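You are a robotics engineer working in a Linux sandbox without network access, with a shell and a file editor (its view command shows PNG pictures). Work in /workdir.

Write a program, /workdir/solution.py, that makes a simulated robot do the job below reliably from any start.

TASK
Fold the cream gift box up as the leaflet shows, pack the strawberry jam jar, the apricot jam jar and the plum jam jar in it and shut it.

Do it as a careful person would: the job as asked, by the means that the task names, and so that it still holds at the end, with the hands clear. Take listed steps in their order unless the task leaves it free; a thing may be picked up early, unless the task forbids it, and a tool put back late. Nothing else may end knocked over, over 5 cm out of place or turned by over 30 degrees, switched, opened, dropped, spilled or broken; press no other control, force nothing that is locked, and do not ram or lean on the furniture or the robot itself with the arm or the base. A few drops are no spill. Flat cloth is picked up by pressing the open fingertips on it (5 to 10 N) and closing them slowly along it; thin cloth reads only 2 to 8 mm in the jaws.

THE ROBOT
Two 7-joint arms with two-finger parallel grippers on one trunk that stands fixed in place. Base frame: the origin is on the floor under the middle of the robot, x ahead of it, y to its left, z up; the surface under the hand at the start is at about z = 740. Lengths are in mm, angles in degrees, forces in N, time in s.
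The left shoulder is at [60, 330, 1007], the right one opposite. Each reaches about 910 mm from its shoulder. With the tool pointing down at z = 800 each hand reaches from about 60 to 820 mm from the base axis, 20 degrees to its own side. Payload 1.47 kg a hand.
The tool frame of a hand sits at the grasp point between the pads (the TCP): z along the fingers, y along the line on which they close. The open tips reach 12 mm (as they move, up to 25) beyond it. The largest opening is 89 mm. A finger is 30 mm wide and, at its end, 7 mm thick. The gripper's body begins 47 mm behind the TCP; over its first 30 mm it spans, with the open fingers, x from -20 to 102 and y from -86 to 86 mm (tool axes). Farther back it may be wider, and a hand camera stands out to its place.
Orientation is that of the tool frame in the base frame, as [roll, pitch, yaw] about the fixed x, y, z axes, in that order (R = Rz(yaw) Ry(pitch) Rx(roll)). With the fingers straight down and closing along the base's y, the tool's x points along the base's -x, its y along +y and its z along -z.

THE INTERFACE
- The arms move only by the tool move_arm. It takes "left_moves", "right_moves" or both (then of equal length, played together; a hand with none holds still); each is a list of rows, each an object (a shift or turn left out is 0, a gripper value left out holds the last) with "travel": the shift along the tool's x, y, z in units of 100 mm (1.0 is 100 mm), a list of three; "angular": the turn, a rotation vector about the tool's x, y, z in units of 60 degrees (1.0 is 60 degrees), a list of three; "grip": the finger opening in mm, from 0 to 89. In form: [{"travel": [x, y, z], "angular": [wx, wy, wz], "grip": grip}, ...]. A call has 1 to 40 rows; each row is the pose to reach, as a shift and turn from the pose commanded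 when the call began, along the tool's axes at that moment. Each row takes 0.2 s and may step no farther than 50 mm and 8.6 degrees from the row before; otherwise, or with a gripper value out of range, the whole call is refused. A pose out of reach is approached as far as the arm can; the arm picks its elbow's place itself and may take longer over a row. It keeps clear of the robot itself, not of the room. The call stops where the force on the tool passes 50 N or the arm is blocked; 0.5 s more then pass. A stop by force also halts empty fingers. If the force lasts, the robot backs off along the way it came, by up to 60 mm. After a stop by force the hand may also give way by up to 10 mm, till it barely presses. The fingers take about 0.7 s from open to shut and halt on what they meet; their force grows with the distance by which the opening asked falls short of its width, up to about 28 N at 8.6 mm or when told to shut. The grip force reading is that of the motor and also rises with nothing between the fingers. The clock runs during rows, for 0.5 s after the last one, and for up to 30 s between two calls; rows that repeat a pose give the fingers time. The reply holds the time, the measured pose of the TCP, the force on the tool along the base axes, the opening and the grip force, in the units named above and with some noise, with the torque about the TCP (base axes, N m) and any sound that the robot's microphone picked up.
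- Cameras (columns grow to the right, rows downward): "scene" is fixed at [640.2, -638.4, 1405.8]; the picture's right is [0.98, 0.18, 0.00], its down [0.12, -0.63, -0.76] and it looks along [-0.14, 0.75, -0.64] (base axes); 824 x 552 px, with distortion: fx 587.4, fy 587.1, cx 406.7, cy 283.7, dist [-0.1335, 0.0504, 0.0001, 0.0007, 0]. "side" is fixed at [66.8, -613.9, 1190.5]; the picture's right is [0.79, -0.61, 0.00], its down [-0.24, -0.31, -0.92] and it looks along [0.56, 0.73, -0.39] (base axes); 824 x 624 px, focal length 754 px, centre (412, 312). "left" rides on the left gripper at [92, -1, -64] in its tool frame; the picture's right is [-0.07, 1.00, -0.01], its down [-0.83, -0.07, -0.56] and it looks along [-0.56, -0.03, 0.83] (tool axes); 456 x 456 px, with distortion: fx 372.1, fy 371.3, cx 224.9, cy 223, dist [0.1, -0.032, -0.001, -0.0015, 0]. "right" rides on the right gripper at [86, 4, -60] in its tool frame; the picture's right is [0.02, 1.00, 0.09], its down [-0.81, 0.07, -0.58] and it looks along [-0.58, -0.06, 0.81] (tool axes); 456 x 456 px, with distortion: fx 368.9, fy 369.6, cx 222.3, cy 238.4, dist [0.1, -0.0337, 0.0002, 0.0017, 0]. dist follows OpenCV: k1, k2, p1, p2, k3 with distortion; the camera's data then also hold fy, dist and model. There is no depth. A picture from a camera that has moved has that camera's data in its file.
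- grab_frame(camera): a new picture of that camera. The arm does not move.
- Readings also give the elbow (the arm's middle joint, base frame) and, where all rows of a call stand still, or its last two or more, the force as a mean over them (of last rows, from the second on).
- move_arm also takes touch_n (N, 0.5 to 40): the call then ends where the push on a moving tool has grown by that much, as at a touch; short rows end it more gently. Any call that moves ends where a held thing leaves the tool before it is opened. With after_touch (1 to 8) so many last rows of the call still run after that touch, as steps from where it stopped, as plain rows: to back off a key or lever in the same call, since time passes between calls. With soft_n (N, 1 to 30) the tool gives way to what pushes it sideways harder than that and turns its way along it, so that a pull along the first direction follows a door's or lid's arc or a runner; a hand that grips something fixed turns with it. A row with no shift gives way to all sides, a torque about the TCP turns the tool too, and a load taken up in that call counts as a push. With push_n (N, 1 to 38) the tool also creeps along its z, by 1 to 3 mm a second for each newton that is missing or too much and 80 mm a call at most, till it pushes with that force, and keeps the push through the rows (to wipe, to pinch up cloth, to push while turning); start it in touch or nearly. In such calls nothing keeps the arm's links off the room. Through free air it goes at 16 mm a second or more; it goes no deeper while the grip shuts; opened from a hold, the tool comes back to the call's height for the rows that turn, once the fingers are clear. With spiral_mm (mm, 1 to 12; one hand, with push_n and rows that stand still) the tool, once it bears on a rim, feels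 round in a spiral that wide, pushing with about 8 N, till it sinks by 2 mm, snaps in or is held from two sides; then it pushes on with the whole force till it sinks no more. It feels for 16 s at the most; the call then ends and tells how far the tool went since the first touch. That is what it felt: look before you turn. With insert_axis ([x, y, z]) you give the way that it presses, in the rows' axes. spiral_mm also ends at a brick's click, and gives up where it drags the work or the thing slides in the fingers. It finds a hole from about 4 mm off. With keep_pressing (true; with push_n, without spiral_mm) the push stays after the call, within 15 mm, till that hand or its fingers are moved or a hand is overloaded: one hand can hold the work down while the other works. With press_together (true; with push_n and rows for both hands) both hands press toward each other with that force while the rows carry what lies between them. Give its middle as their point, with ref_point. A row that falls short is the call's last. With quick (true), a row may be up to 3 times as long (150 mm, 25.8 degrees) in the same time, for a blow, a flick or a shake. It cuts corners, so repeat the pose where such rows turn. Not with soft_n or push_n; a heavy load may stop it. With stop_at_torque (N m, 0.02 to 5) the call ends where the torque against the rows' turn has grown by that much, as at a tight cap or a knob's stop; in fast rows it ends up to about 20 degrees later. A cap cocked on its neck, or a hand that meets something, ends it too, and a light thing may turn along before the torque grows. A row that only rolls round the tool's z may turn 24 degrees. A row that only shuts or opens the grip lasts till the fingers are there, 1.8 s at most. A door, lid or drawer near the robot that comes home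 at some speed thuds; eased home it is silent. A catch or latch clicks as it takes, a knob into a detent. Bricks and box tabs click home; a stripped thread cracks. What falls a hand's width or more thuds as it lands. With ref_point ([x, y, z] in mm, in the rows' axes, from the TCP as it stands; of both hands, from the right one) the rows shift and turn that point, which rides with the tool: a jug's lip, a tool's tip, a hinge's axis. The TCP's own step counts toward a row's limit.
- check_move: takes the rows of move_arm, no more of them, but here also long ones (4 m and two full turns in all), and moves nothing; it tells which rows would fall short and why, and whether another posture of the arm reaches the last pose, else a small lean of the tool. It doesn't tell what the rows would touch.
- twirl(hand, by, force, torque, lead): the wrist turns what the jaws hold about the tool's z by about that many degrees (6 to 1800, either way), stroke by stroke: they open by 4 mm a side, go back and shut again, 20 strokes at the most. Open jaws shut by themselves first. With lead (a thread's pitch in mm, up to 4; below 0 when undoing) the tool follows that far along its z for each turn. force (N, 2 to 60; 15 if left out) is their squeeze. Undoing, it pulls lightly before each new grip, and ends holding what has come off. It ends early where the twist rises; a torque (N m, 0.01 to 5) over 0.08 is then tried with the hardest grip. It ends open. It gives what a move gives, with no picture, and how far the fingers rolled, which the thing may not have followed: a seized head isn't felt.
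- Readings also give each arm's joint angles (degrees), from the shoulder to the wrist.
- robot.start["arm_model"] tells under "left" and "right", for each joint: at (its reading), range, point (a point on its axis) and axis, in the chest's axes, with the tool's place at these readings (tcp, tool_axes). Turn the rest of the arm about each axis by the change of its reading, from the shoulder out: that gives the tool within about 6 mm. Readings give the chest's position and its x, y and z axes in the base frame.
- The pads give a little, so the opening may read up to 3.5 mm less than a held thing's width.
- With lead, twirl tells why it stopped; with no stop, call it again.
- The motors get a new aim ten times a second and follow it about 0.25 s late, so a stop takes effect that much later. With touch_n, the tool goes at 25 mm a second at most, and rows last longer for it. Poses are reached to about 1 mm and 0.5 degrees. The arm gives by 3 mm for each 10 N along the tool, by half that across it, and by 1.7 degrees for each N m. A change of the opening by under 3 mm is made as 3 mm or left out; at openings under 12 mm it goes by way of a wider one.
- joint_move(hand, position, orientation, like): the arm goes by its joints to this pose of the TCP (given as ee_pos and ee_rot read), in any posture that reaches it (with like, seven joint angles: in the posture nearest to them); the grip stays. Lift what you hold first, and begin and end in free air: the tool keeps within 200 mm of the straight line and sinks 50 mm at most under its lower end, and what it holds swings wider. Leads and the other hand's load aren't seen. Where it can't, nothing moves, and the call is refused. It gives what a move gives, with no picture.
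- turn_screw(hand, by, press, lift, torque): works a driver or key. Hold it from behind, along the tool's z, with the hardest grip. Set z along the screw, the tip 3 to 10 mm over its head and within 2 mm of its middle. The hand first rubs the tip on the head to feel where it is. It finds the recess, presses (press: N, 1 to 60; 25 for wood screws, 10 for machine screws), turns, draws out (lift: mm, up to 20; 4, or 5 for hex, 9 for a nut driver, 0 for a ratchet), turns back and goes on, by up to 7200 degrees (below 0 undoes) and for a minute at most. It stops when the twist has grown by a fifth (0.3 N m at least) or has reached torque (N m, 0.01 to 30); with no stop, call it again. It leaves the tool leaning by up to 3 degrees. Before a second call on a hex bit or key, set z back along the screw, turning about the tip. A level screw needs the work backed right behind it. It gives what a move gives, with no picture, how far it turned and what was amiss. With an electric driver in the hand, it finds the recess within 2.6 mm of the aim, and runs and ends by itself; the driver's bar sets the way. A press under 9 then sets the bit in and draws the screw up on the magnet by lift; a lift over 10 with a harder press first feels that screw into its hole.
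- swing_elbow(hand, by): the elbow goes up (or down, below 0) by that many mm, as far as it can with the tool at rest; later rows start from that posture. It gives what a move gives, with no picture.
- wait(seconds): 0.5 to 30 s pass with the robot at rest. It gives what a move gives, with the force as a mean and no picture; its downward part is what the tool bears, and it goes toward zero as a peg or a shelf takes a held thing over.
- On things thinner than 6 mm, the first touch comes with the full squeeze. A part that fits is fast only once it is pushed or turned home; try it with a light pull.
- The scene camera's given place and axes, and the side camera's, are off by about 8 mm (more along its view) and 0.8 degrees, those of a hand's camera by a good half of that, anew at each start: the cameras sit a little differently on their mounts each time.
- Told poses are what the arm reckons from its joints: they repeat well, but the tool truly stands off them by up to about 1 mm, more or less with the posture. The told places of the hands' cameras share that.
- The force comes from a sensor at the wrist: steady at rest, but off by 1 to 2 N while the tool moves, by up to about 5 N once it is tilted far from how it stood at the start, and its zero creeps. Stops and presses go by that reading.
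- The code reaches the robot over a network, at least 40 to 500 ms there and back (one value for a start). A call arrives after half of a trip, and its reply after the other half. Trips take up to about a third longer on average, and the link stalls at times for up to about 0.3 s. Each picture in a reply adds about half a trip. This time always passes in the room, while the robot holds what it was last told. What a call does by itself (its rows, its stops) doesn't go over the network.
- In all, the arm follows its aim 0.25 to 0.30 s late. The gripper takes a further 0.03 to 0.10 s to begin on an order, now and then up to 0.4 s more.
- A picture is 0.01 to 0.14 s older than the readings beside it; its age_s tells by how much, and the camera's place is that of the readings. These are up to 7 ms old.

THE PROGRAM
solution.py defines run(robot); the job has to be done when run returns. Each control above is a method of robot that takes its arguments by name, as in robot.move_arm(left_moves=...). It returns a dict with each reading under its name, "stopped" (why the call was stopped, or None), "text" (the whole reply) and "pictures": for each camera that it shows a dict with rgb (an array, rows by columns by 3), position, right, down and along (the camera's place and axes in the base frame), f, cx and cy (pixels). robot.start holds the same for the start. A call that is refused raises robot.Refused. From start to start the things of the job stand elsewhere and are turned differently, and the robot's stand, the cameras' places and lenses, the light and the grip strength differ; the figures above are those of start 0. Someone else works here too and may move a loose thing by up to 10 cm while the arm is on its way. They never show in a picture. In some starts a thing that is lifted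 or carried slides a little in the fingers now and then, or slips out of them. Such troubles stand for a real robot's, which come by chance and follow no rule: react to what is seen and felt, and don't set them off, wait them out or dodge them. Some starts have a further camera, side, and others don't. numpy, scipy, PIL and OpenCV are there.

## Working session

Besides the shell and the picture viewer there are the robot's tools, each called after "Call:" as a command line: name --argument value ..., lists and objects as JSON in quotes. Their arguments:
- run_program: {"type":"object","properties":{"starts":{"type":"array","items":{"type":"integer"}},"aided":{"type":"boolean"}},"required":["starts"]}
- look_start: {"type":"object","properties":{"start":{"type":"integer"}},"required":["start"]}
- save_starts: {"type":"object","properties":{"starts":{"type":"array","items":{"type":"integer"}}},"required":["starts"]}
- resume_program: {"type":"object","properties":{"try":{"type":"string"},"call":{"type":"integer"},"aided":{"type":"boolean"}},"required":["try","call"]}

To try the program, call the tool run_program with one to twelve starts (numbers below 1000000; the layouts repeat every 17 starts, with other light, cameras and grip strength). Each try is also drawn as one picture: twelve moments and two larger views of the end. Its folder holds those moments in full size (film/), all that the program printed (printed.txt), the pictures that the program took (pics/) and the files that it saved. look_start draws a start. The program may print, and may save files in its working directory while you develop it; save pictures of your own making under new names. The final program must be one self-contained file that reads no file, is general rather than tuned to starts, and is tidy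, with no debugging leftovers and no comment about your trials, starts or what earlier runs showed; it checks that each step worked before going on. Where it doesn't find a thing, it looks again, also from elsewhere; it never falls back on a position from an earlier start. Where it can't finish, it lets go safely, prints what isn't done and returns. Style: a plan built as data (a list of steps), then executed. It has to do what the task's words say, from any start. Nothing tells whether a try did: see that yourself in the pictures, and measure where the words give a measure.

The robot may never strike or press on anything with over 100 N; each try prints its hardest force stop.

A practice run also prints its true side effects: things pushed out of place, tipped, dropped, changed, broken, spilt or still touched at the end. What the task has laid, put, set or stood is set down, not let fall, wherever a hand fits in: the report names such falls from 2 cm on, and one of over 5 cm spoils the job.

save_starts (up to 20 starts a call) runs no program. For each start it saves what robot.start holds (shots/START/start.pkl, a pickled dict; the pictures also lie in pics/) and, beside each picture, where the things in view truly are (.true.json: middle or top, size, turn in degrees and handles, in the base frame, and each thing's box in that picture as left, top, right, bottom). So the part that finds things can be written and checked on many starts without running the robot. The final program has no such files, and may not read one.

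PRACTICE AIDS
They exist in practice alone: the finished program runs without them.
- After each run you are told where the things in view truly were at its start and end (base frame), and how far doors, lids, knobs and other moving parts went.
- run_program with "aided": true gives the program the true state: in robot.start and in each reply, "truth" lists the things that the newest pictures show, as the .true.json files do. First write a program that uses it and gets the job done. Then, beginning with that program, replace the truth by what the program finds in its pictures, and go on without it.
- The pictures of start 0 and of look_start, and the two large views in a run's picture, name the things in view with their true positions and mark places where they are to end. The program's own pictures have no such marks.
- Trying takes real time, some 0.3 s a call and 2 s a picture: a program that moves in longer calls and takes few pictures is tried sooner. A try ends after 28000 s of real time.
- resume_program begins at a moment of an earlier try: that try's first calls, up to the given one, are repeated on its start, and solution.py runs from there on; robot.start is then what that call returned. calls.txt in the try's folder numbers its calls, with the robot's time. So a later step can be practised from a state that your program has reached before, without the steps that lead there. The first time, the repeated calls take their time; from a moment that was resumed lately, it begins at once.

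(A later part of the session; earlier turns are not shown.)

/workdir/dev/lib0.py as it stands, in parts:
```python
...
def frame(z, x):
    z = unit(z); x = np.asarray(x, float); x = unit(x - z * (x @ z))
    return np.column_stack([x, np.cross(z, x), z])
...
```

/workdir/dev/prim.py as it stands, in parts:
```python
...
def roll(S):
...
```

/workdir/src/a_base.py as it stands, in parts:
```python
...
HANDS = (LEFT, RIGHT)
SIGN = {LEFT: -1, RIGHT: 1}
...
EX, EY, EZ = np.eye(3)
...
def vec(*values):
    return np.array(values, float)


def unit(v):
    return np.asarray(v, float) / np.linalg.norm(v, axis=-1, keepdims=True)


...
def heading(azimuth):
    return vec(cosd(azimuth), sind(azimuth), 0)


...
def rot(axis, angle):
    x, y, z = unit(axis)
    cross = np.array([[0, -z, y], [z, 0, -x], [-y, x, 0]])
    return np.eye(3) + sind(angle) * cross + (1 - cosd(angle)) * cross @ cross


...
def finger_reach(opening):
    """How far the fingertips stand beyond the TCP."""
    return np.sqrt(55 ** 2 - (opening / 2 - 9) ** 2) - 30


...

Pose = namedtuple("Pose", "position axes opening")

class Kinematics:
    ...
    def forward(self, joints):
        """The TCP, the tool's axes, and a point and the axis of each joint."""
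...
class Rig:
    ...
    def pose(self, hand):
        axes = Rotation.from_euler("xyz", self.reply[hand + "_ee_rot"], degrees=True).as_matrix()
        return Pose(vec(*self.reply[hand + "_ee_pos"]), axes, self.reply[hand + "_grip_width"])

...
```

View /workdir/dev/v/a.png

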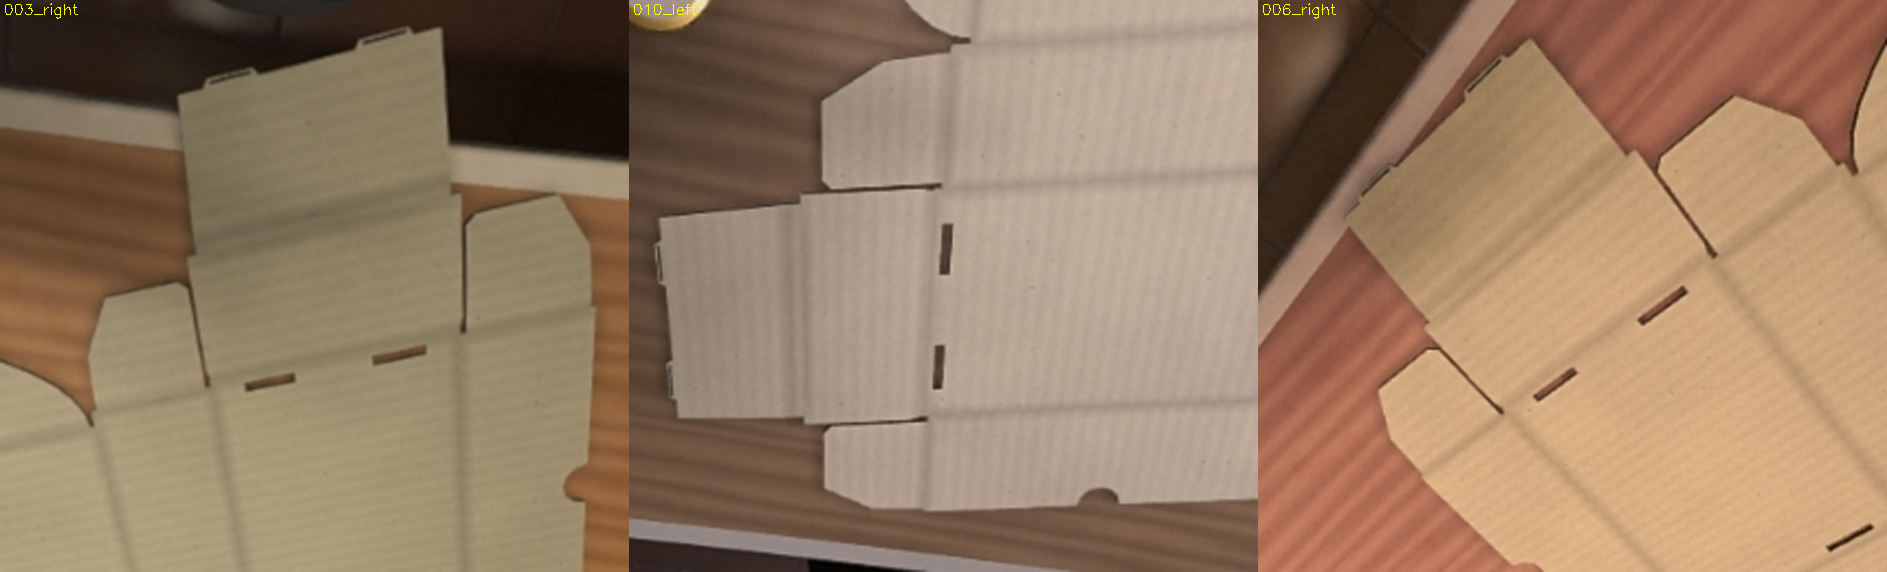

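```bash
cd /workdir; cat > src/b_model.py <<'E'


# ---------------------------------------------------------------- the box

CARD = 3.0
HALF_DEPTH = 56.5
SIDE_HINGE = 93.3
WALL_HEIGHT = 58.0
WALL_TOP = 7.0
LID_LENGTH = 109.7
FLAP_LENGTH = 51.0
WING_HINGE = 82.0

Panel = namedtuple("Panel", "name parent hinge outward outline cuts")


def corner_arc(centre, radius, start, end):
    return [tuple(centre + radius * heading(a)[:2]) for a in np.linspace(start, end, 5)]


def cut_blank():
    """The flat blank's panels, each with its hinge, outline and anticlockwise cut edges."""
    def mirrored(line, sx, sy):
        return (np.array(line, float) * (sx, sy))[::sx * sy]

    def panel(name, parent, hinge, outward, cuts, sx=1, sy=1, corners=()):
        cuts = [mirrored(line, sx, sy) for line in cuts]
        points = np.vstack(cuts + [mirrored([corner], sx, sy) for corner in corners])
        outline = cv2.convexHull(points.astype(np.float32))[:, 0].astype(float)
        return Panel(name, parent, vec(hinge[0] * sx, hinge[1] * sy, CARD / 2),
                     vec(outward[0] * sx, outward[1] * sy, 0), outline, cuts)

    slot = [(84, 17), (84, 40), (88.5, 40), (88.5, 17), (84, 17)]
    slots = [mirrored(slot, sx, sy) for sx in (1, -1) for sy in (1, -1)]
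    wall = [(90, HALF_DEPTH), (90, 114.3), (-90, 114.3), (-90, HALF_DEPTH)]
    rim = [(90, 111.5), (12, 111.5)]
    flap = [(77.5, 226), *corner_arc((55.5, 253), 22, 0, 90)]
    ear = [(93, 59), (136, 59), (140, 63), (140, 97), (116, 110), (93, 110)]
    wing = [(88, 118), (104, 128), (119, 144), (130, 163), (130, 200), (85, 216)]
    panels = [
        panel("base", None, (0, 0), (1, 0), slots, corners=[(x, y) for x in (93, -93) for y in (56.5, -56.5)]),
        panel("front wall", "base", (0, HALF_DEPTH), (0, 1), [rim, mirrored(rim, -1, 1)], sy=-1, corners=wall),
        panel("back wall", "base", (0, HALF_DEPTH), (0, 1), [], corners=wall),
        panel("lid", "back wall", (0, 114.3), (0, 1), [], corners=[(x, y) for x in (82, -82) for y in (114.3, 224)]),
        panel("tuck flap", "lid", (0, 224), (0, 1), [[*flap, *mirrored(flap, -1, 1)]]),
    ]
    for side, sx in SIGN.items():
        outer, top = [(151.3, 56.5), (95, 56.5)], [(158.3, 53), (152, 53)]
        inner = [[(212, 41), (212, 49.5), (158.3, 52.5)], [(212, 0), (212, 17)]]
        panels += [
            panel(f"{side} front ear", "front wall", (90, 0), (1, 0), [ear], sx, -1),
            panel(f"{side} back ear", "back wall", (90, 0), (1, 0), [ear], sx),
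            panel(f"{side} outer wall", "base", (SIDE_HINGE, 0), (1, 0), [outer, mirrored(outer, 1, -1)], sx),
            panel(f"{side} wall top", f"{side} outer wall", (151.3, 0), (1, 0), [top, mirrored(top, 1, -1)], sx),
            panel(f"{side} inner wall", f"{side} wall top", (158.3, 0), (1, 0),
                  inner + [mirrored(line, 1, -1) for line in inner], sx),
            panel(f"{side} lid wing", "lid", (WING_HINGE, 0), (1, 0), [wing], sx),
        ]
    return panels


def sample_cuts(spacing=4):
    """Points along all cut edges: their panel's index, place and outward normal."""
    owners, points, normals = [], [], []
    for index, panel in enumerate(PANELS):
        for line in panel.cuts:
            for a, b in zip(line, line[1:]):
                count = max(1, round(np.linalg.norm(b - a) / spacing))
                for t in (np.arange(count) + 0.5) / count:
                    owners.append(index)
                    points.append(vec(*(a + t * (b - a)), CARD / 2))
                    normals.append(unit(vec(b[1] - a[1], a[0] - b[0], 0)))
    return np.array(owners), np.array(points), np.array(normals)


PANELS = cut_blank()
PANEL_INDEX = {panel.name: index for index, panel in enumerate(PANELS)}
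CUT_OWNER, CUT_POINT, CUT_NORMAL = sample_cuts()


class Box:
    """Where the box is ("x", "y", "z", "yaw") and how far each panel is folded."""

    def __init__(self, state):
        self.state = state

    def __getitem__(self, name):
        return self.state.get(name, 0.0)

    def changed(self, values):
        return Box({**self.state, **values})

    @property
    def origin(self):
        return vec(self["x"], self["y"], self["z"])

    @property
    def axes(self):
        return rot(EZ, self["yaw"])

    def to_base(self, points):
        return self.origin + np.asarray(points, float) @ self.axes.T

    def from_base(self, points):
        return (points - self.origin) @ self.axes

    def placements(self):
        """The turn and shift that take each flat panel to its place in the base frame."""
        turns, shifts = [self.axes], [self.origin]
        for panel in PANELS[1:]:
            parent = PANEL_INDEX[panel.parent]
            fold = rot(vec(panel.outward[1], -panel.outward[0], 0), self[panel.name])
            turns.append(turns[parent] @ fold)
            shifts.append(shifts[parent] + turns[parent] @ (panel.hinge - fold @ panel.hinge))
        return np.array(turns), np.array(shifts)

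    def cut_edges(self, eye):
        """Points of the cut edges on the faces turned to the eye, their normals and those of the faces."""
        turns, shifts = self.placements()
        turns = turns[CUT_OWNER]
        points = np.einsum("nij,nj->ni", turns, CUT_POINT) + shifts[CUT_OWNER]
        faces = turns[:, :, 2] * np.sign(np.sum(turns[:, :, 2] * (eye - points), axis=1, keepdims=True))
        return points + faces * CARD / 2, np.einsum("nij,nj->ni", turns, CUT_NORMAL), faces

    def hides(self, eye, points, margin=2):
        """Which of the points lie behind a panel, seen from the eye."""
        hidden = np.zeros(len(points), bool)
        for panel, turn, shift in zip(PANELS, *self.placements()):
            start, ends = (eye - shift) @ turn - CARD / 2 * EZ, (points - shift) @ turn - CARD / 2 * EZ
            behind = ends[:, 2] * np.sign(start[2]) < -1
            share = start[2] / np.where(behind, start[2] - ends[:, 2], 1)
            crossings = (start + share[:, None] * (ends - start))[:, :2]
            sides = unit(np.roll(panel.outline, -1, axis=0) - panel.outline) @ [[0, -1], [1, 0]]
            hidden |= behind & np.all(crossings @ sides.T - np.sum(sides * panel.outline, axis=1) < margin, axis=1)
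        return hidden
E
cat > src/c_vision.py <<'E'


# ---------------------------------------------------------------- pictures

def robot_spheres(rig, camera):
    """Spheres (x, y, z, radius) that cover what the camera can see of the robot."""
    spheres = []
    for hand in HANDS:
        position, axes, opening = rig.pose(hand)
        tip = finger_reach(opening)
        parts = [(x, side * (opening / 2 + out), tip - up, radius) for side in (1, -1) for x in (8, -8)
                 for out, up, radius in ((3, 6, 10), (8, 20, 13), (13, 36, 16), (20, 58, 24))]
        if hand != camera:
            parts += [(0, 0, -85, 58), (-45, 0, -95, 30), (90, 0, -80, 32), (55, 0, -110, 20)]
            joints = rig.arms[hand].forward(rig.joints(hand))[2]
            links = [(joints[0] - 267 * EZ, joints[0], 70), (joints[0], joints[3], 85),
                     (joints[3], joints[4], 95), (joints[4], joints[6], 65)]
            spheres += [(*point, radius) for a, b, radius in links for point in np.linspace(a, b, 5)]
        spheres += [(*(position + axes @ part[:3]), part[3]) for part in parts]
    return np.array(spheres)


class View:
    """A picture and its camera, whose mount is corrected by a shift and a turn."""

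    def __init__(self, camera, picture, spheres, mount):
        self.camera, self.picture, self.spheres, self.mount = camera, picture, spheres, mount
        self.rgb = np.asarray(picture["rgb"], np.float32)
        self.told_axes = Rotation.from_matrix(
            np.column_stack([picture[key] for key in ("right", "down", "along")])).as_matrix()
        self.paleness = np.log(self.rgb @ np.float32([0, 0.3, 0.7]) + 12)
        self._slopes = {}

    @property
    def eye(self):
        return self.picture["position"] + self.told_axes @ self.mount[:3]

    def project(self, points):
        """Pixels of points in the base frame; points out of view fall outside the picture."""
        axes = self.told_axes @ Rotation.from_rotvec(self.mount[3:], degrees=True).as_matrix()
        x, y, z = np.moveaxis((points - self.eye.astype(points.dtype)) @ axes.astype(points.dtype), -1, 0)
        z = np.maximum(z, 1)
        x, y = x / z, y / z
        k1, k2, p1, p2, k3 = map(float, self.picture.get("dist", [0] * 5))
        r = np.minimum(x * x + y * y, 1.2)
        k = 1 + r * (k1 + r * (k2 + r * k3))
        u = x * k + 2 * p1 * x * y + p2 * (r + 2 * x * x)
        v = y * k + p1 * (r + 2 * y * y) + 2 * p2 * x * y
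        f = float(self.picture["f"])
        return np.stack([f * u + self.picture["cx"], float(self.picture.get("fy", f)) * v + self.picture["cy"]], -1)

    def shows(self, points):
        """Which points are in the picture and not behind the robot."""
        pixels = self.project(points)
        seen = np.all((pixels > 3) & (pixels < vec(*self.rgb.shape[1::-1]) - 4), axis=-1)
        rays = points - self.eye
        lengths = np.sum(rays * rays, axis=-1)
        for *centre, radius in self.spheres:
            centre = centre - self.eye
            along = rays @ centre
            share = np.clip(along / lengths, 0, 1)
            seen &= centre @ centre - 2 * share * along + share * share * lengths > radius * radius
        return seen

    def slopes(self, blur):
        """The picture's gradient with its strength evened out, then blurred."""
        if blur not in self._slopes:
            smooth = cv2.GaussianBlur(self.paleness, (0, 0), 0.8 + blur / 6)
            slope = np.dstack(np.gradient(smooth)[::-1])
            slope /= np.linalg.norm(slope, axis=2, keepdims=True) + 0.04
            self._slopes[blur] = cv2.GaussianBlur(slope, (0, 0), blur) if blur else slope
        return self._slopes[blur]


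def sample(image, pixels):
    """The image's values at pixels, for an array of pixels of two or three dimensions."""
    grid = np.asarray(pixels, np.float32).reshape(-1, *pixels.shape[-2:])
    values = cv2.remap(image, grid, None, cv2.INTER_LINEAR)
    return values.reshape(pixels.shape[:-1] + image.shape[2:])


Outline = namedtuple("Outline", "index points pixels normals signed")


def visible_outline(box, view):
    """The cut edges that a view shows. Those that are signed must be darker on the outside."""
    points, normals, faces = box.cut_edges(view.eye)
    sight = unit(view.eye - points)
    pixels = view.project(points)
    along = view.project(points + np.cross(normals, faces)) - pixels
    across = unit(along @ [[0, -1], [1, 0]] + 1e-9)
    facing = np.sum(faces * sight, axis=1)
    signed = (np.sum(normals * sight, axis=1) > 0.25) | (points[:, 2] < box["z"] + 2 * CARD) & (faces[:, 2] > 0.9)
    end_on = np.abs(np.sum(np.cross(normals, faces) * sight, axis=1)) > 0.9
    index = np.flatnonzero(view.shows(points) & ~box.hides(view.eye, points) & ~end_on & (signed | (facing > 0.2)))
    return Outline(index, points[index], pixels[index], across[index], signed[index])


def edge_response(view, outline, blur, pixels=None):
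    slope = sample(view.slopes(blur), outline.pixels if pixels is None else pixels)
    across = -(slope[..., 0] * outline.normals[:, 0] + slope[..., 1] * outline.normals[:, 1])
    along = slope[..., 0] * outline.normals[:, 1] - slope[..., 1] * outline.normals[:, 0]
    return np.where(outline.signed, across, np.abs(across)) - 0.5 * np.abs(along)


def search_place(box, views, reach, turn, step):
    """The place and yaw within reach of the box's at which its outline matches best."""
    offsets = np.arange(-(reach // step), reach // step + 1) * step
    shifts = np.float32([(x, y, 0) for x in offsets for y in offsets])
    blur, best = round(0.6 * step), (-np.inf, box)
    for yaw in box["yaw"] + np.linspace(-turn, turn, 2 * round(2.4 * turn / step) + 1):
        turned, scores = box.changed({"yaw": yaw}), np.zeros(len(shifts))
        for view in views:
            outline = visible_outline(turned, view) if reach < 30 else whole_outline(turned, view)
            outline = Outline(*(field[::max(1, round(step / 2.5))] for field in outline))
            if len(outline.index):
                pixels = view.project(outline.points.astype(np.float32) + shifts[:, None])
                scores += edge_response(view, outline, blur, pixels).sum(axis=1)
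        if scores.max() > best[0]:
            x, y, _ = box.origin + shifts[scores.argmax()]
            best = scores.max(), turned.changed({"x": x, "y": y})
    return best[1]
E
echo
```

```text
(no output)
```

```bash
cd /workdir && ls && ls src dev runs && cat src/a_base.py
```

```text
__pycache__
dev
pics
runs
shots
solution.py
src
start0
dev:
cam.py
dedupe.py
e1.py
e2.py
e3.py
e4.py
e5.py
e6.py
lib0.py
log.sh
mk.sh
mont.py
prim.py
s1.py
t1.py
v

runs:
003_start0
004_start0
005_start0
006_start0
007_start0
008_start0
009_start0
010_start0
011_start0
012_start0
013_start0
014_start0
015_start0
016_start0
017_start0
018_start0
019_start0
020_start0
021_start0
022_start0
023_start0
024_start0
025_start0
026_start0
027_start0
028_start0
029_start0
030_start0
031_start0
032_start0
033_start0
034_start0
035_start0
036_start0
037_start0
038_start0
039_start0
040_start0
041_start0
042_start0
043_start0
044_start0
045_start0
046_start1
046_start10
046_start12
046_start13
046_start14
046_start15
046_start2
046_start3
046_start7
046_start8

src:
a_base.py
b_model.py
c_vision.py
"""Fold a cardboard gift box, pack three jam jars in it and shut it.

Lengths are in mm, angles in degrees, forces in N. The box frame has its origin
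on the table under the middle of the box's base, with X to the right, Y toward
the lid and Z up. Hand movements are written for the right hand in that frame
and are mirrored for the left hand. The steps of the job are listed in PLAN.
"""
import re
from collections import namedtuple

import cv2
import numpy as np
from scipy import ndimage
from scipy.spatial.transform import Rotation

LEFT, RIGHT = "left", "right"
HANDS = (LEFT, RIGHT)
SIGN = {LEFT: -1, RIGHT: 1}
OTHER = {LEFT: RIGHT, RIGHT: LEFT}
EX, EY, EZ = np.eye(3)


class Setback(Exception):
    """A step went wrong."""


# ---------------------------------------------------------------- geometry

def vec(*values):
    return np.array(values, float)


def unit(v):
    return np.asarray(v, float) / np.linalg.norm(v, axis=-1, keepdims=True)


def sind(angle):
    return np.sin(np.radians(angle))


def cosd(angle):
    return np.cos(np.radians(angle))


def wrap(angle):
    return (angle + 180) % 360 - 180


def heading(azimuth):
    return vec(cosd(azimuth), sind(azimuth), 0)


def azimuth_of(v):
    return np.degrees(np.arctan2(v[1], v[0]))


def rot(axis, angle):
    x, y, z = unit(axis)
    cross = np.array([[0, -z, y], [z, 0, -x], [-y, x, 0]])
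    return np.eye(3) + sind(angle) * cross + (1 - cosd(angle)) * cross @ cross


def down(azimuth):
    """Fingers straight down, with the hand's camera toward the azimuth."""
    x = heading(azimuth)
    return np.column_stack([x, np.cross(-EZ, x), -EZ])


def lean(axes, azimuth, angle):
    """Tilt a hand so that its wrist goes toward the azimuth."""
    return rot(heading(azimuth + 90), angle) @ axes


def swung(point, axes, pivot, axis, angle):
    """A point and orientation, turned about a hinge."""
    turn = rot(axis, angle)
    return vec(*pivot) + turn @ (vec(*point) - pivot), turn @ axes


def finger_reach(opening):
    """How far the fingertips stand beyond the TCP."""
    return np.sqrt(55 ** 2 - (opening / 2 - 9) ** 2) - 30


# ---------------------------------------------------------------- the robot

Pose = namedtuple("Pose", "position axes opening")


class Kinematics:
    """Forward and inverse kinematics of one arm."""

    def __init__(self, start, hand):
        model, chest = start["arm_model"][hand], vec(*start["chest position"])
        self.home = np.array(model["at"])
        self.points = np.array(model["point"]) + chest
        self.joint_axes = unit(model["axis"])
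        self.tcp = vec(*model["tcp"]) + chest
        self.tool = Rotation.from_matrix(np.transpose(model["tool_axes"])).as_matrix()
        self.shoulder = self.points[0]
        self.roll_sign = np.sign(self.joint_axes[6] @ self.tool[:, 2])

    def forward(self, joints):
        """The TCP, the tool's axes, and a point and the axis of each joint."""
        turn, shift, points, axes = np.eye(3), np.zeros(3), [], []
        for point, axis, angle in zip(self.points, self.joint_axes, joints - self.home):
            points.append(turn @ point + shift)
            axes.append(turn @ axis)
            own = rot(axis, angle)
            shift = shift + turn @ (point - own @ point)
            turn = turn @ own
        return turn @ self.tcp + shift, turn @ self.tool, np.array(points), np.array(axes)

    def inverse(self, position, axes):
        """Joint angles with the elbow up, and by how much they miss the pose."""
        wrist = position - 247 * axes[:, 2] - self.shoulder
        joints = vec(azimuth_of(wrist) * self.joint_axes[0][2], 10, 0, 100, 0, 70, 0)
        free = [0, 1, 3, 4, 5]
        for _ in range(30):
            tcp, tool, points, spins = self.forward(joints)
            error = np.r_[position - tcp, 300 * np.cross(tool[:, 2], axes[:, 2])]
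            if np.linalg.norm(error) < 0.1:
                break
            tilts = spins - np.outer(spins @ tool[:, 2], tool[:, 2])
            jacobian = np.vstack([np.cross(spins, tcp - points).T, 300 * tilts.T])[:, free]
            step = np.degrees(np.linalg.solve(jacobian.T @ jacobian + 100 * np.eye(5), jacobian.T @ error))
            joints[free] += step * min(1, 20 / np.abs(step).max())
        joints[6] = azimuth_of((tool[:, 0] @ axes[:, 0], np.cross(tool[:, 0], axes[:, 0]) @ spins[6]))
        return joints, np.linalg.norm(error)


class Rig:
    """Both arms, driven along poses in the base frame."""

    MAX_ROWS = 40

    def __init__(self, robot, start):
        self.robot = robot
        self.reply = robot.start
        self.arms = {hand: Kinematics(start, hand) for hand in HANDS}
        self.aim = {hand: self.pose(hand) for hand in HANDS}
        self.clicks = 0

    def pose(self, hand):
        axes = Rotation.from_euler("xyz", self.reply[hand + "_ee_rot"], degrees=True).as_matrix()
        return Pose(vec(*self.reply[hand + "_ee_pos"]), axes, self.reply[hand + "_grip_width"])

    def joints(self, hand):
        return vec(*self.reply[hand + "_joint angles"])

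    def force(self, hand):
        return vec(*self.reply.get(hand + "_mean force", self.reply[hand + "_force"]))

    def adopt_measured_pose(self, hand):
        self.aim[hand] = self.pose(hand)._replace(opening=self.aim[hand].opening)

    def move(self, paths, step=40, turn=8, rest=0, **options):
        """Follow one list of poses per hand. Returns why the arms stopped early, or None."""
        rows = self._interpolate(paths, step, turn)
        rows += rows[-1:] * rest
        while rows:
            batch = rows[:self.MAX_ROWS]
            moves = {hand + "_moves": [self._relative(hand, row[hand]) for row in batch] for hand in paths}
            self.reply = self.robot.move_arm(**moves, **options)
            self.clicks += str(self.reply.get("heard")).count("click")
            self.aim.update(batch[-1])
            stopped, done = self.reply["stopped"], len(batch)
            if stopped or "push_n" in options:
                for hand in paths:
                    self.adopt_measured_pose(hand)
            if stopped:
                row = re.search(r"row (\d+)", stopped)
                if "held thing left" not in stopped:
                    return stopped
                done = max(1, int(row.group(1)) - 1) if row else done
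                rest_of_paths = {hand: [row[hand] for row in rows[done:]] for hand in paths}
                rows, done = self._interpolate(rest_of_paths, step + 1, turn + 0.5), 0
            rows = rows[done:]
        return None

    def travel(self, goals, quick=True):
        """Go through free air, rolling each wrist the way that its range allows."""
        paths = {hand: self._route(hand, goal) for hand, goal in goals.items()}
        pace = dict(step=70, turn=20, quick=True) if quick else {}
        stopped = self.move(paths, rest=1, **pace)
        for hand, goal in goals.items():
            miss = np.linalg.norm(self.pose(hand).position - goal.position)
            if miss > 3:
                self.adopt_measured_pose(hand)
            if stopped or miss > 25:
                raise Setback(stopped or f"the {hand} hand did not get to its place")

    def _route(self, hand, goal):
        arm, start = self.arms[hand], self.aim[hand]
        normal = np.cross(start.axes[:, 2], goal.axes[:, 2]) + 1e-9
        tilt = azimuth_of((start.axes[:, 2] @ goal.axes[:, 2], np.linalg.norm(normal)))
        roll = azimuth_of(((rot(normal, tilt) @ start.axes).T @ goal.axes)[:, 0])
        needed = (arm.inverse(goal.position, goal.axes)[0][6] - self.joints(hand)[6]) * arm.roll_sign
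        roll += 360 * np.round((needed - roll) / 360)
        return [Pose(start.position + t * (goal.position - start.position),
                     rot(normal, t * tilt) @ start.axes @ rot(EZ, t * roll),
                     start.opening + t * (goal.opening - start.opening)) for t in (1 / 3, 2 / 3, 1)]

    def _interpolate(self, paths, step, turn):
        rows, here = [], {hand: self.aim[hand] for hand in paths}
        for goals in zip(*paths.values()):
            there = dict(zip(paths, goals))
            shifts = {hand: there[hand].position - here[hand].position for hand in paths}
            turns = {hand: Rotation.from_matrix(here[hand].axes.T @ there[hand].axes).as_rotvec()
                     for hand in paths}
            count = max(max(np.linalg.norm(shifts[hand]) / step, np.degrees(np.linalg.norm(turns[hand])) / turn)
                        for hand in paths)
            for t in np.linspace(0, 1, max(1, int(np.ceil(count))) + 1)[1:]:
                rows.append({hand: Pose(here[hand].position + t * shifts[hand],
                                        here[hand].axes @ Rotation.from_rotvec(t * turns[hand]).as_matrix(),
                                        (1 - t) * here[hand].opening + t * there[hand].opening)
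                             for hand in paths})
            here = there
        return rows

    def _relative(self, hand, pose):
        position, axes, _ = self.aim[hand]
        return {"travel": (axes.T @ (pose.position - position) / 100).tolist(),
                "angular": (Rotation.from_matrix(axes.T @ pose.axes).as_rotvec(degrees=True) / 60).tolist(),
                "grip": float(np.clip(pose.opening, 0, 89))}
```

```bash
cd /workdir && cat src/b_model.py src/c_vision.py
```

```text
# ---------------------------------------------------------------- the box

CARD = 3.0
HALF_DEPTH = 56.5
SIDE_HINGE = 93.3
WALL_HEIGHT = 58.0
WALL_TOP = 7.0
LID_LENGTH = 109.7
FLAP_LENGTH = 51.0
WING_HINGE = 82.0

Panel = namedtuple("Panel", "name parent hinge outward outline cuts")


def corner_arc(centre, radius, start, end):
    return [tuple(centre + radius * heading(a)[:2]) for a in np.linspace(start, end, 5)]


def cut_blank():
    """The flat blank's panels, each with its hinge, outline and anticlockwise cut edges."""
    def mirrored(line, sx, sy):
        return (np.array(line, float) * (sx, sy))[::sx * sy]

    def panel(name, parent, hinge, outward, cuts, sx=1, sy=1, corners=()):
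        cuts = [mirrored(line, sx, sy) for line in cuts]
        points = np.vstack(cuts + [mirrored([corner], sx, sy) for corner in corners])
        outline = cv2.convexHull(points.astype(np.float32))[:, 0].astype(float)
        return Panel(name, parent, vec(hinge[0] * sx, hinge[1] * sy, CARD / 2),
                     vec(outward[0] * sx, outward[1] * sy, 0), outline, cuts)

    slot = [(84, 17), (84, 40), (88.5, 40), (88.5, 17), (84, 17)]
    slots = [mirrored(slot, sx, sy) for sx in (1, -1) for sy in (1, -1)]
    wall = [(90, HALF_DEPTH), (90, 114.3), (-90, 114.3), (-90, HALF_DEPTH)]
    rim = [(90, 111.5), (12, 111.5)]
    flap = [(77.5, 226), *corner_arc((55.5, 253), 22, 0, 90)]
    ear = [(93, 59), (136, 59), (140, 63), (140, 97), (116, 110), (93, 110)]
    wing = [(88, 118), (104, 128), (119, 144), (130, 163), (130, 200), (85, 216)]
    panels = [
        panel("base", None, (0, 0), (1, 0), slots, corners=[(x, y) for x in (93, -93) for y in (56.5, -56.5)]),
        panel("front wall", "base", (0, HALF_DEPTH), (0, 1), [rim, mirrored(rim, -1, 1)], sy=-1, corners=wall),
        panel("back wall", "base", (0, HALF_DEPTH), (0, 1), [], corners=wall),
        panel("lid", "back wall", (0, 114.3), (0, 1), [], corners=[(x, y) for x in (82, -82) for y in (114.3, 224)]),
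        panel("tuck flap", "lid", (0, 224), (0, 1), [[*flap, *mirrored(flap, -1, 1)]]),
    ]
    for side, sx in SIGN.items():
        outer, top = [(151.3, 56.5), (95, 56.5)], [(158.3, 53), (152, 53)]
        inner = [[(212, 41), (212, 49.5), (158.3, 52.5)], [(212, 0), (212, 17)]]
        panels += [
            panel(f"{side} front ear", "front wall", (90, 0), (1, 0), [ear], sx, -1),
            panel(f"{side} back ear", "back wall", (90, 0), (1, 0), [ear], sx),
            panel(f"{side} outer wall", "base", (SIDE_HINGE, 0), (1, 0), [outer, mirrored(outer, 1, -1)], sx),
            panel(f"{side} wall top", f"{side} outer wall", (151.3, 0), (1, 0), [top, mirrored(top, 1, -1)], sx),
            panel(f"{side} inner wall", f"{side} wall top", (158.3, 0), (1, 0),
                  inner + [mirrored(line, 1, -1) for line in inner], sx),
            panel(f"{side} lid wing", "lid", (WING_HINGE, 0), (1, 0), [wing], sx),
        ]
    return panels


def sample_cuts(spacing=4):
    """Points along all cut edges: their panel's index, place and outward normal."""
    owners, points, normals = [], [], []
    for index, panel in enumerate(PANELS):
        for line in panel.cuts:
            for a, b in zip(line, line[1:]):
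                count = max(1, round(np.linalg.norm(b - a) / spacing))
                for t in (np.arange(count) + 0.5) / count:
                    owners.append(index)
                    points.append(vec(*(a + t * (b - a)), CARD / 2))
                    normals.append(unit(vec(b[1] - a[1], a[0] - b[0], 0)))
    return np.array(owners), np.array(points), np.array(normals)


PANELS = cut_blank()
PANEL_INDEX = {panel.name: index for index, panel in enumerate(PANELS)}
CUT_OWNER, CUT_POINT, CUT_NORMAL = sample_cuts()


class Box:
    """Where the box is ("x", "y", "z", "yaw") and how far each panel is folded."""

    def __init__(self, state):
        self.state = state

    def __getitem__(self, name):
        return self.state.get(name, 0.0)

    def changed(self, values):
        return Box({**self.state, **values})

    @property
    def origin(self):
        return vec(self["x"], self["y"], self["z"])

    @property
    def axes(self):
        return rot(EZ, self["yaw"])

    def to_base(self, points):
        return self.origin + np.asarray(points, float) @ self.axes.T

    def from_base(self, points):
        return (points - self.origin) @ self.axes

    def placements(self):
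        """The turn and shift that take each flat panel to its place in the base frame."""
        turns, shifts = [self.axes], [self.origin]
        for panel in PANELS[1:]:
            parent = PANEL_INDEX[panel.parent]
            fold = rot(vec(panel.outward[1], -panel.outward[0], 0), self[panel.name])
            turns.append(turns[parent] @ fold)
            shifts.append(shifts[parent] + turns[parent] @ (panel.hinge - fold @ panel.hinge))
        return np.array(turns), np.array(shifts)

    def cut_edges(self, eye):
        """Points of the cut edges on the faces turned to the eye, their normals and those of the faces."""
        turns, shifts = self.placements()
        turns = turns[CUT_OWNER]
        points = np.einsum("nij,nj->ni", turns, CUT_POINT) + shifts[CUT_OWNER]
        faces = turns[:, :, 2] * np.sign(np.sum(turns[:, :, 2] * (eye - points), axis=1, keepdims=True))
        return points + faces * CARD / 2, np.einsum("nij,nj->ni", turns, CUT_NORMAL), faces

    def hides(self, eye, points, margin=2):
        """Which of the points lie behind a panel, seen from the eye."""
        hidden = np.zeros(len(points), bool)
        for panel, turn, shift in zip(PANELS, *self.placements()):
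            start, ends = (eye - shift) @ turn - CARD / 2 * EZ, (points - shift) @ turn - CARD / 2 * EZ
            behind = ends[:, 2] * np.sign(start[2]) < -1
            share = start[2] / np.where(behind, start[2] - ends[:, 2], 1)
            crossings = (start + share[:, None] * (ends - start))[:, :2]
            sides = unit(np.roll(panel.outline, -1, axis=0) - panel.outline) @ [[0, -1], [1, 0]]
            hidden |= behind & np.all(crossings @ sides.T - np.sum(sides * panel.outline, axis=1) < margin, axis=1)
        return hidden


# ---------------------------------------------------------------- pictures

def robot_spheres(rig, camera):
    """Spheres (x, y, z, radius) that cover what the camera can see of the robot."""
    spheres = []
    for hand in HANDS:
        position, axes, opening = rig.pose(hand)
        tip = finger_reach(opening)
        parts = [(x, side * (opening / 2 + out), tip - up, radius) for side in (1, -1) for x in (8, -8)
                 for out, up, radius in ((3, 6, 10), (8, 20, 13), (13, 36, 16), (20, 58, 24))]
        if hand != camera:
            parts += [(0, 0, -85, 58), (-45, 0, -95, 30), (90, 0, -80, 32), (55, 0, -110, 20)]
            joints = rig.arms[hand].forward(rig.joints(hand))[2]
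            links = [(joints[0] - 267 * EZ, joints[0], 70), (joints[0], joints[3], 85),
                     (joints[3], joints[4], 95), (joints[4], joints[6], 65)]
            spheres += [(*point, radius) for a, b, radius in links for point in np.linspace(a, b, 5)]
        spheres += [(*(position + axes @ part[:3]), part[3]) for part in parts]
    return np.array(spheres)


class View:
    """A picture and its camera, whose mount is corrected by a shift and a turn."""

    def __init__(self, camera, picture, spheres, mount):
        self.camera, self.picture, self.spheres, self.mount = camera, picture, spheres, mount
        self.rgb = np.asarray(picture["rgb"], np.float32)
        self.told_axes = Rotation.from_matrix(
            np.column_stack([picture[key] for key in ("right", "down", "along")])).as_matrix()
        self.paleness = np.log(self.rgb @ np.float32([0, 0.3, 0.7]) + 12)
        self._slopes = {}

    @property
    def eye(self):
        return self.picture["position"] + self.told_axes @ self.mount[:3]

    def project(self, points):
        """Pixels of points in the base frame; points out of view fall outside the picture."""
        axes = self.told_axes @ Rotation.from_rotvec(self.mount[3:], degrees=True).as_matrix()
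        x, y, z = np.moveaxis((points - self.eye.astype(points.dtype)) @ axes.astype(points.dtype), -1, 0)
        z = np.maximum(z, 1)
        x, y = x / z, y / z
        k1, k2, p1, p2, k3 = map(float, self.picture.get("dist", [0] * 5))
        r = np.minimum(x * x + y * y, 1.2)
        u = x * k + 2 * p1 * x * y + p2 * (r + 2 * x * x)
        v = y * k + p1 * (r + 2 * y * y) + 2 * p2 * x * y
        f = float(self.picture["f"])
        return np.stack([f * u + self.picture["cx"], float(self.picture.get("fy", f)) * v + self.picture["cy"]], -1)

    def shows(self, points):
        """Which points are in the picture and not behind the robot."""
        pixels = self.project(points)
        seen = np.all((pixels > 3) & (pixels < vec(*self.rgb.shape[1::-1]) - 4), axis=-1)
        rays = points - self.eye
        lengths = np.sum(rays * rays, axis=-1)
        for *centre, radius in self.spheres:
            centre = centre - self.eye
            along = rays @ centre
            share = np.clip(along / lengths, 0, 1)
            seen &= centre @ centre - 2 * share * along + share * share * lengths > radius * radius
        return seen

    def slopes(self, blur):
        """The picture's gradient with its strength evened out, then blurred."""
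        if blur not in self._slopes:
            smooth = cv2.GaussianBlur(self.paleness, (0, 0), 0.8 + blur / 6)
            slope = np.dstack(np.gradient(smooth)[::-1])
            slope /= np.linalg.norm(slope, axis=2, keepdims=True) + 0.04
            self._slopes[blur] = cv2.GaussianBlur(slope, (0, 0), blur) if blur else slope
        return self._slopes[blur]


def sample(image, pixels):
    """The image's values at pixels, for an array of pixels of two or three dimensions."""
    grid = np.asarray(pixels, np.float32).reshape(-1, *pixels.shape[-2:])
    values = cv2.remap(image, grid, None, cv2.INTER_LINEAR)
    return values.reshape(pixels.shape[:-1] + image.shape[2:])


Outline = namedtuple("Outline", "index points pixels normals signed")


def visible_outline(box, view):
    """The cut edges that a view shows. Those that are signed must be darker on the outside."""
    points, normals, faces = box.cut_edges(view.eye)
    sight = unit(view.eye - points)
    pixels = view.project(points)
    along = view.project(points + np.cross(normals, faces)) - pixels
    across = unit(along @ [[0, -1], [1, 0]] + 1e-9)
    facing = np.sum(faces * sight, axis=1)
    signed = (np.sum(normals * sight, axis=1) > 0.25) | (points[:, 2] < box["z"] + 2 * CARD) & (faces[:, 2] > 0.9)
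    end_on = np.abs(np.sum(np.cross(normals, faces) * sight, axis=1)) > 0.9
    index = np.flatnonzero(view.shows(points) & ~box.hides(view.eye, points) & ~end_on & (signed | (facing > 0.2)))
    return Outline(index, points[index], pixels[index], across[index], signed[index])


def edge_response(view, outline, blur, pixels=None):
    slope = sample(view.slopes(blur), outline.pixels if pixels is None else pixels)
    across = -(slope[..., 0] * outline.normals[:, 0] + slope[..., 1] * outline.normals[:, 1])
    along = slope[..., 0] * outline.normals[:, 1] - slope[..., 1] * outline.normals[:, 0]
    return np.where(outline.signed, across, np.abs(across)) - 0.5 * np.abs(along)


def search_place(box, views, reach, turn, step):
    """The place and yaw within reach of the box's at which its outline matches best."""
    offsets = np.arange(-(reach // step), reach // step + 1) * step
    shifts = np.float32([(x, y, 0) for x in offsets for y in offsets])
    blur, best = round(0.6 * step), (-np.inf, box)
    for yaw in box["yaw"] + np.linspace(-turn, turn, 2 * round(2.4 * turn / step) + 1):
        turned, scores = box.changed({"yaw": yaw}), np.zeros(len(shifts))
        for view in views:
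            outline = visible_outline(turned, view) if reach < 30 else whole_outline(turned, view)
            outline = Outline(*(field[::max(1, round(step / 2.5))] for field in outline))
            if len(outline.index):
                pixels = view.project(outline.points.astype(np.float32) + shifts[:, None])
                scores += edge_response(view, outline, blur, pixels).sum(axis=1)
        if scores.max() > best[0]:
            x, y, _ = box.origin + shifts[scores.argmax()]
            best = scores.max(), turned.changed({"x": x, "y": y})
    return best[1]
```

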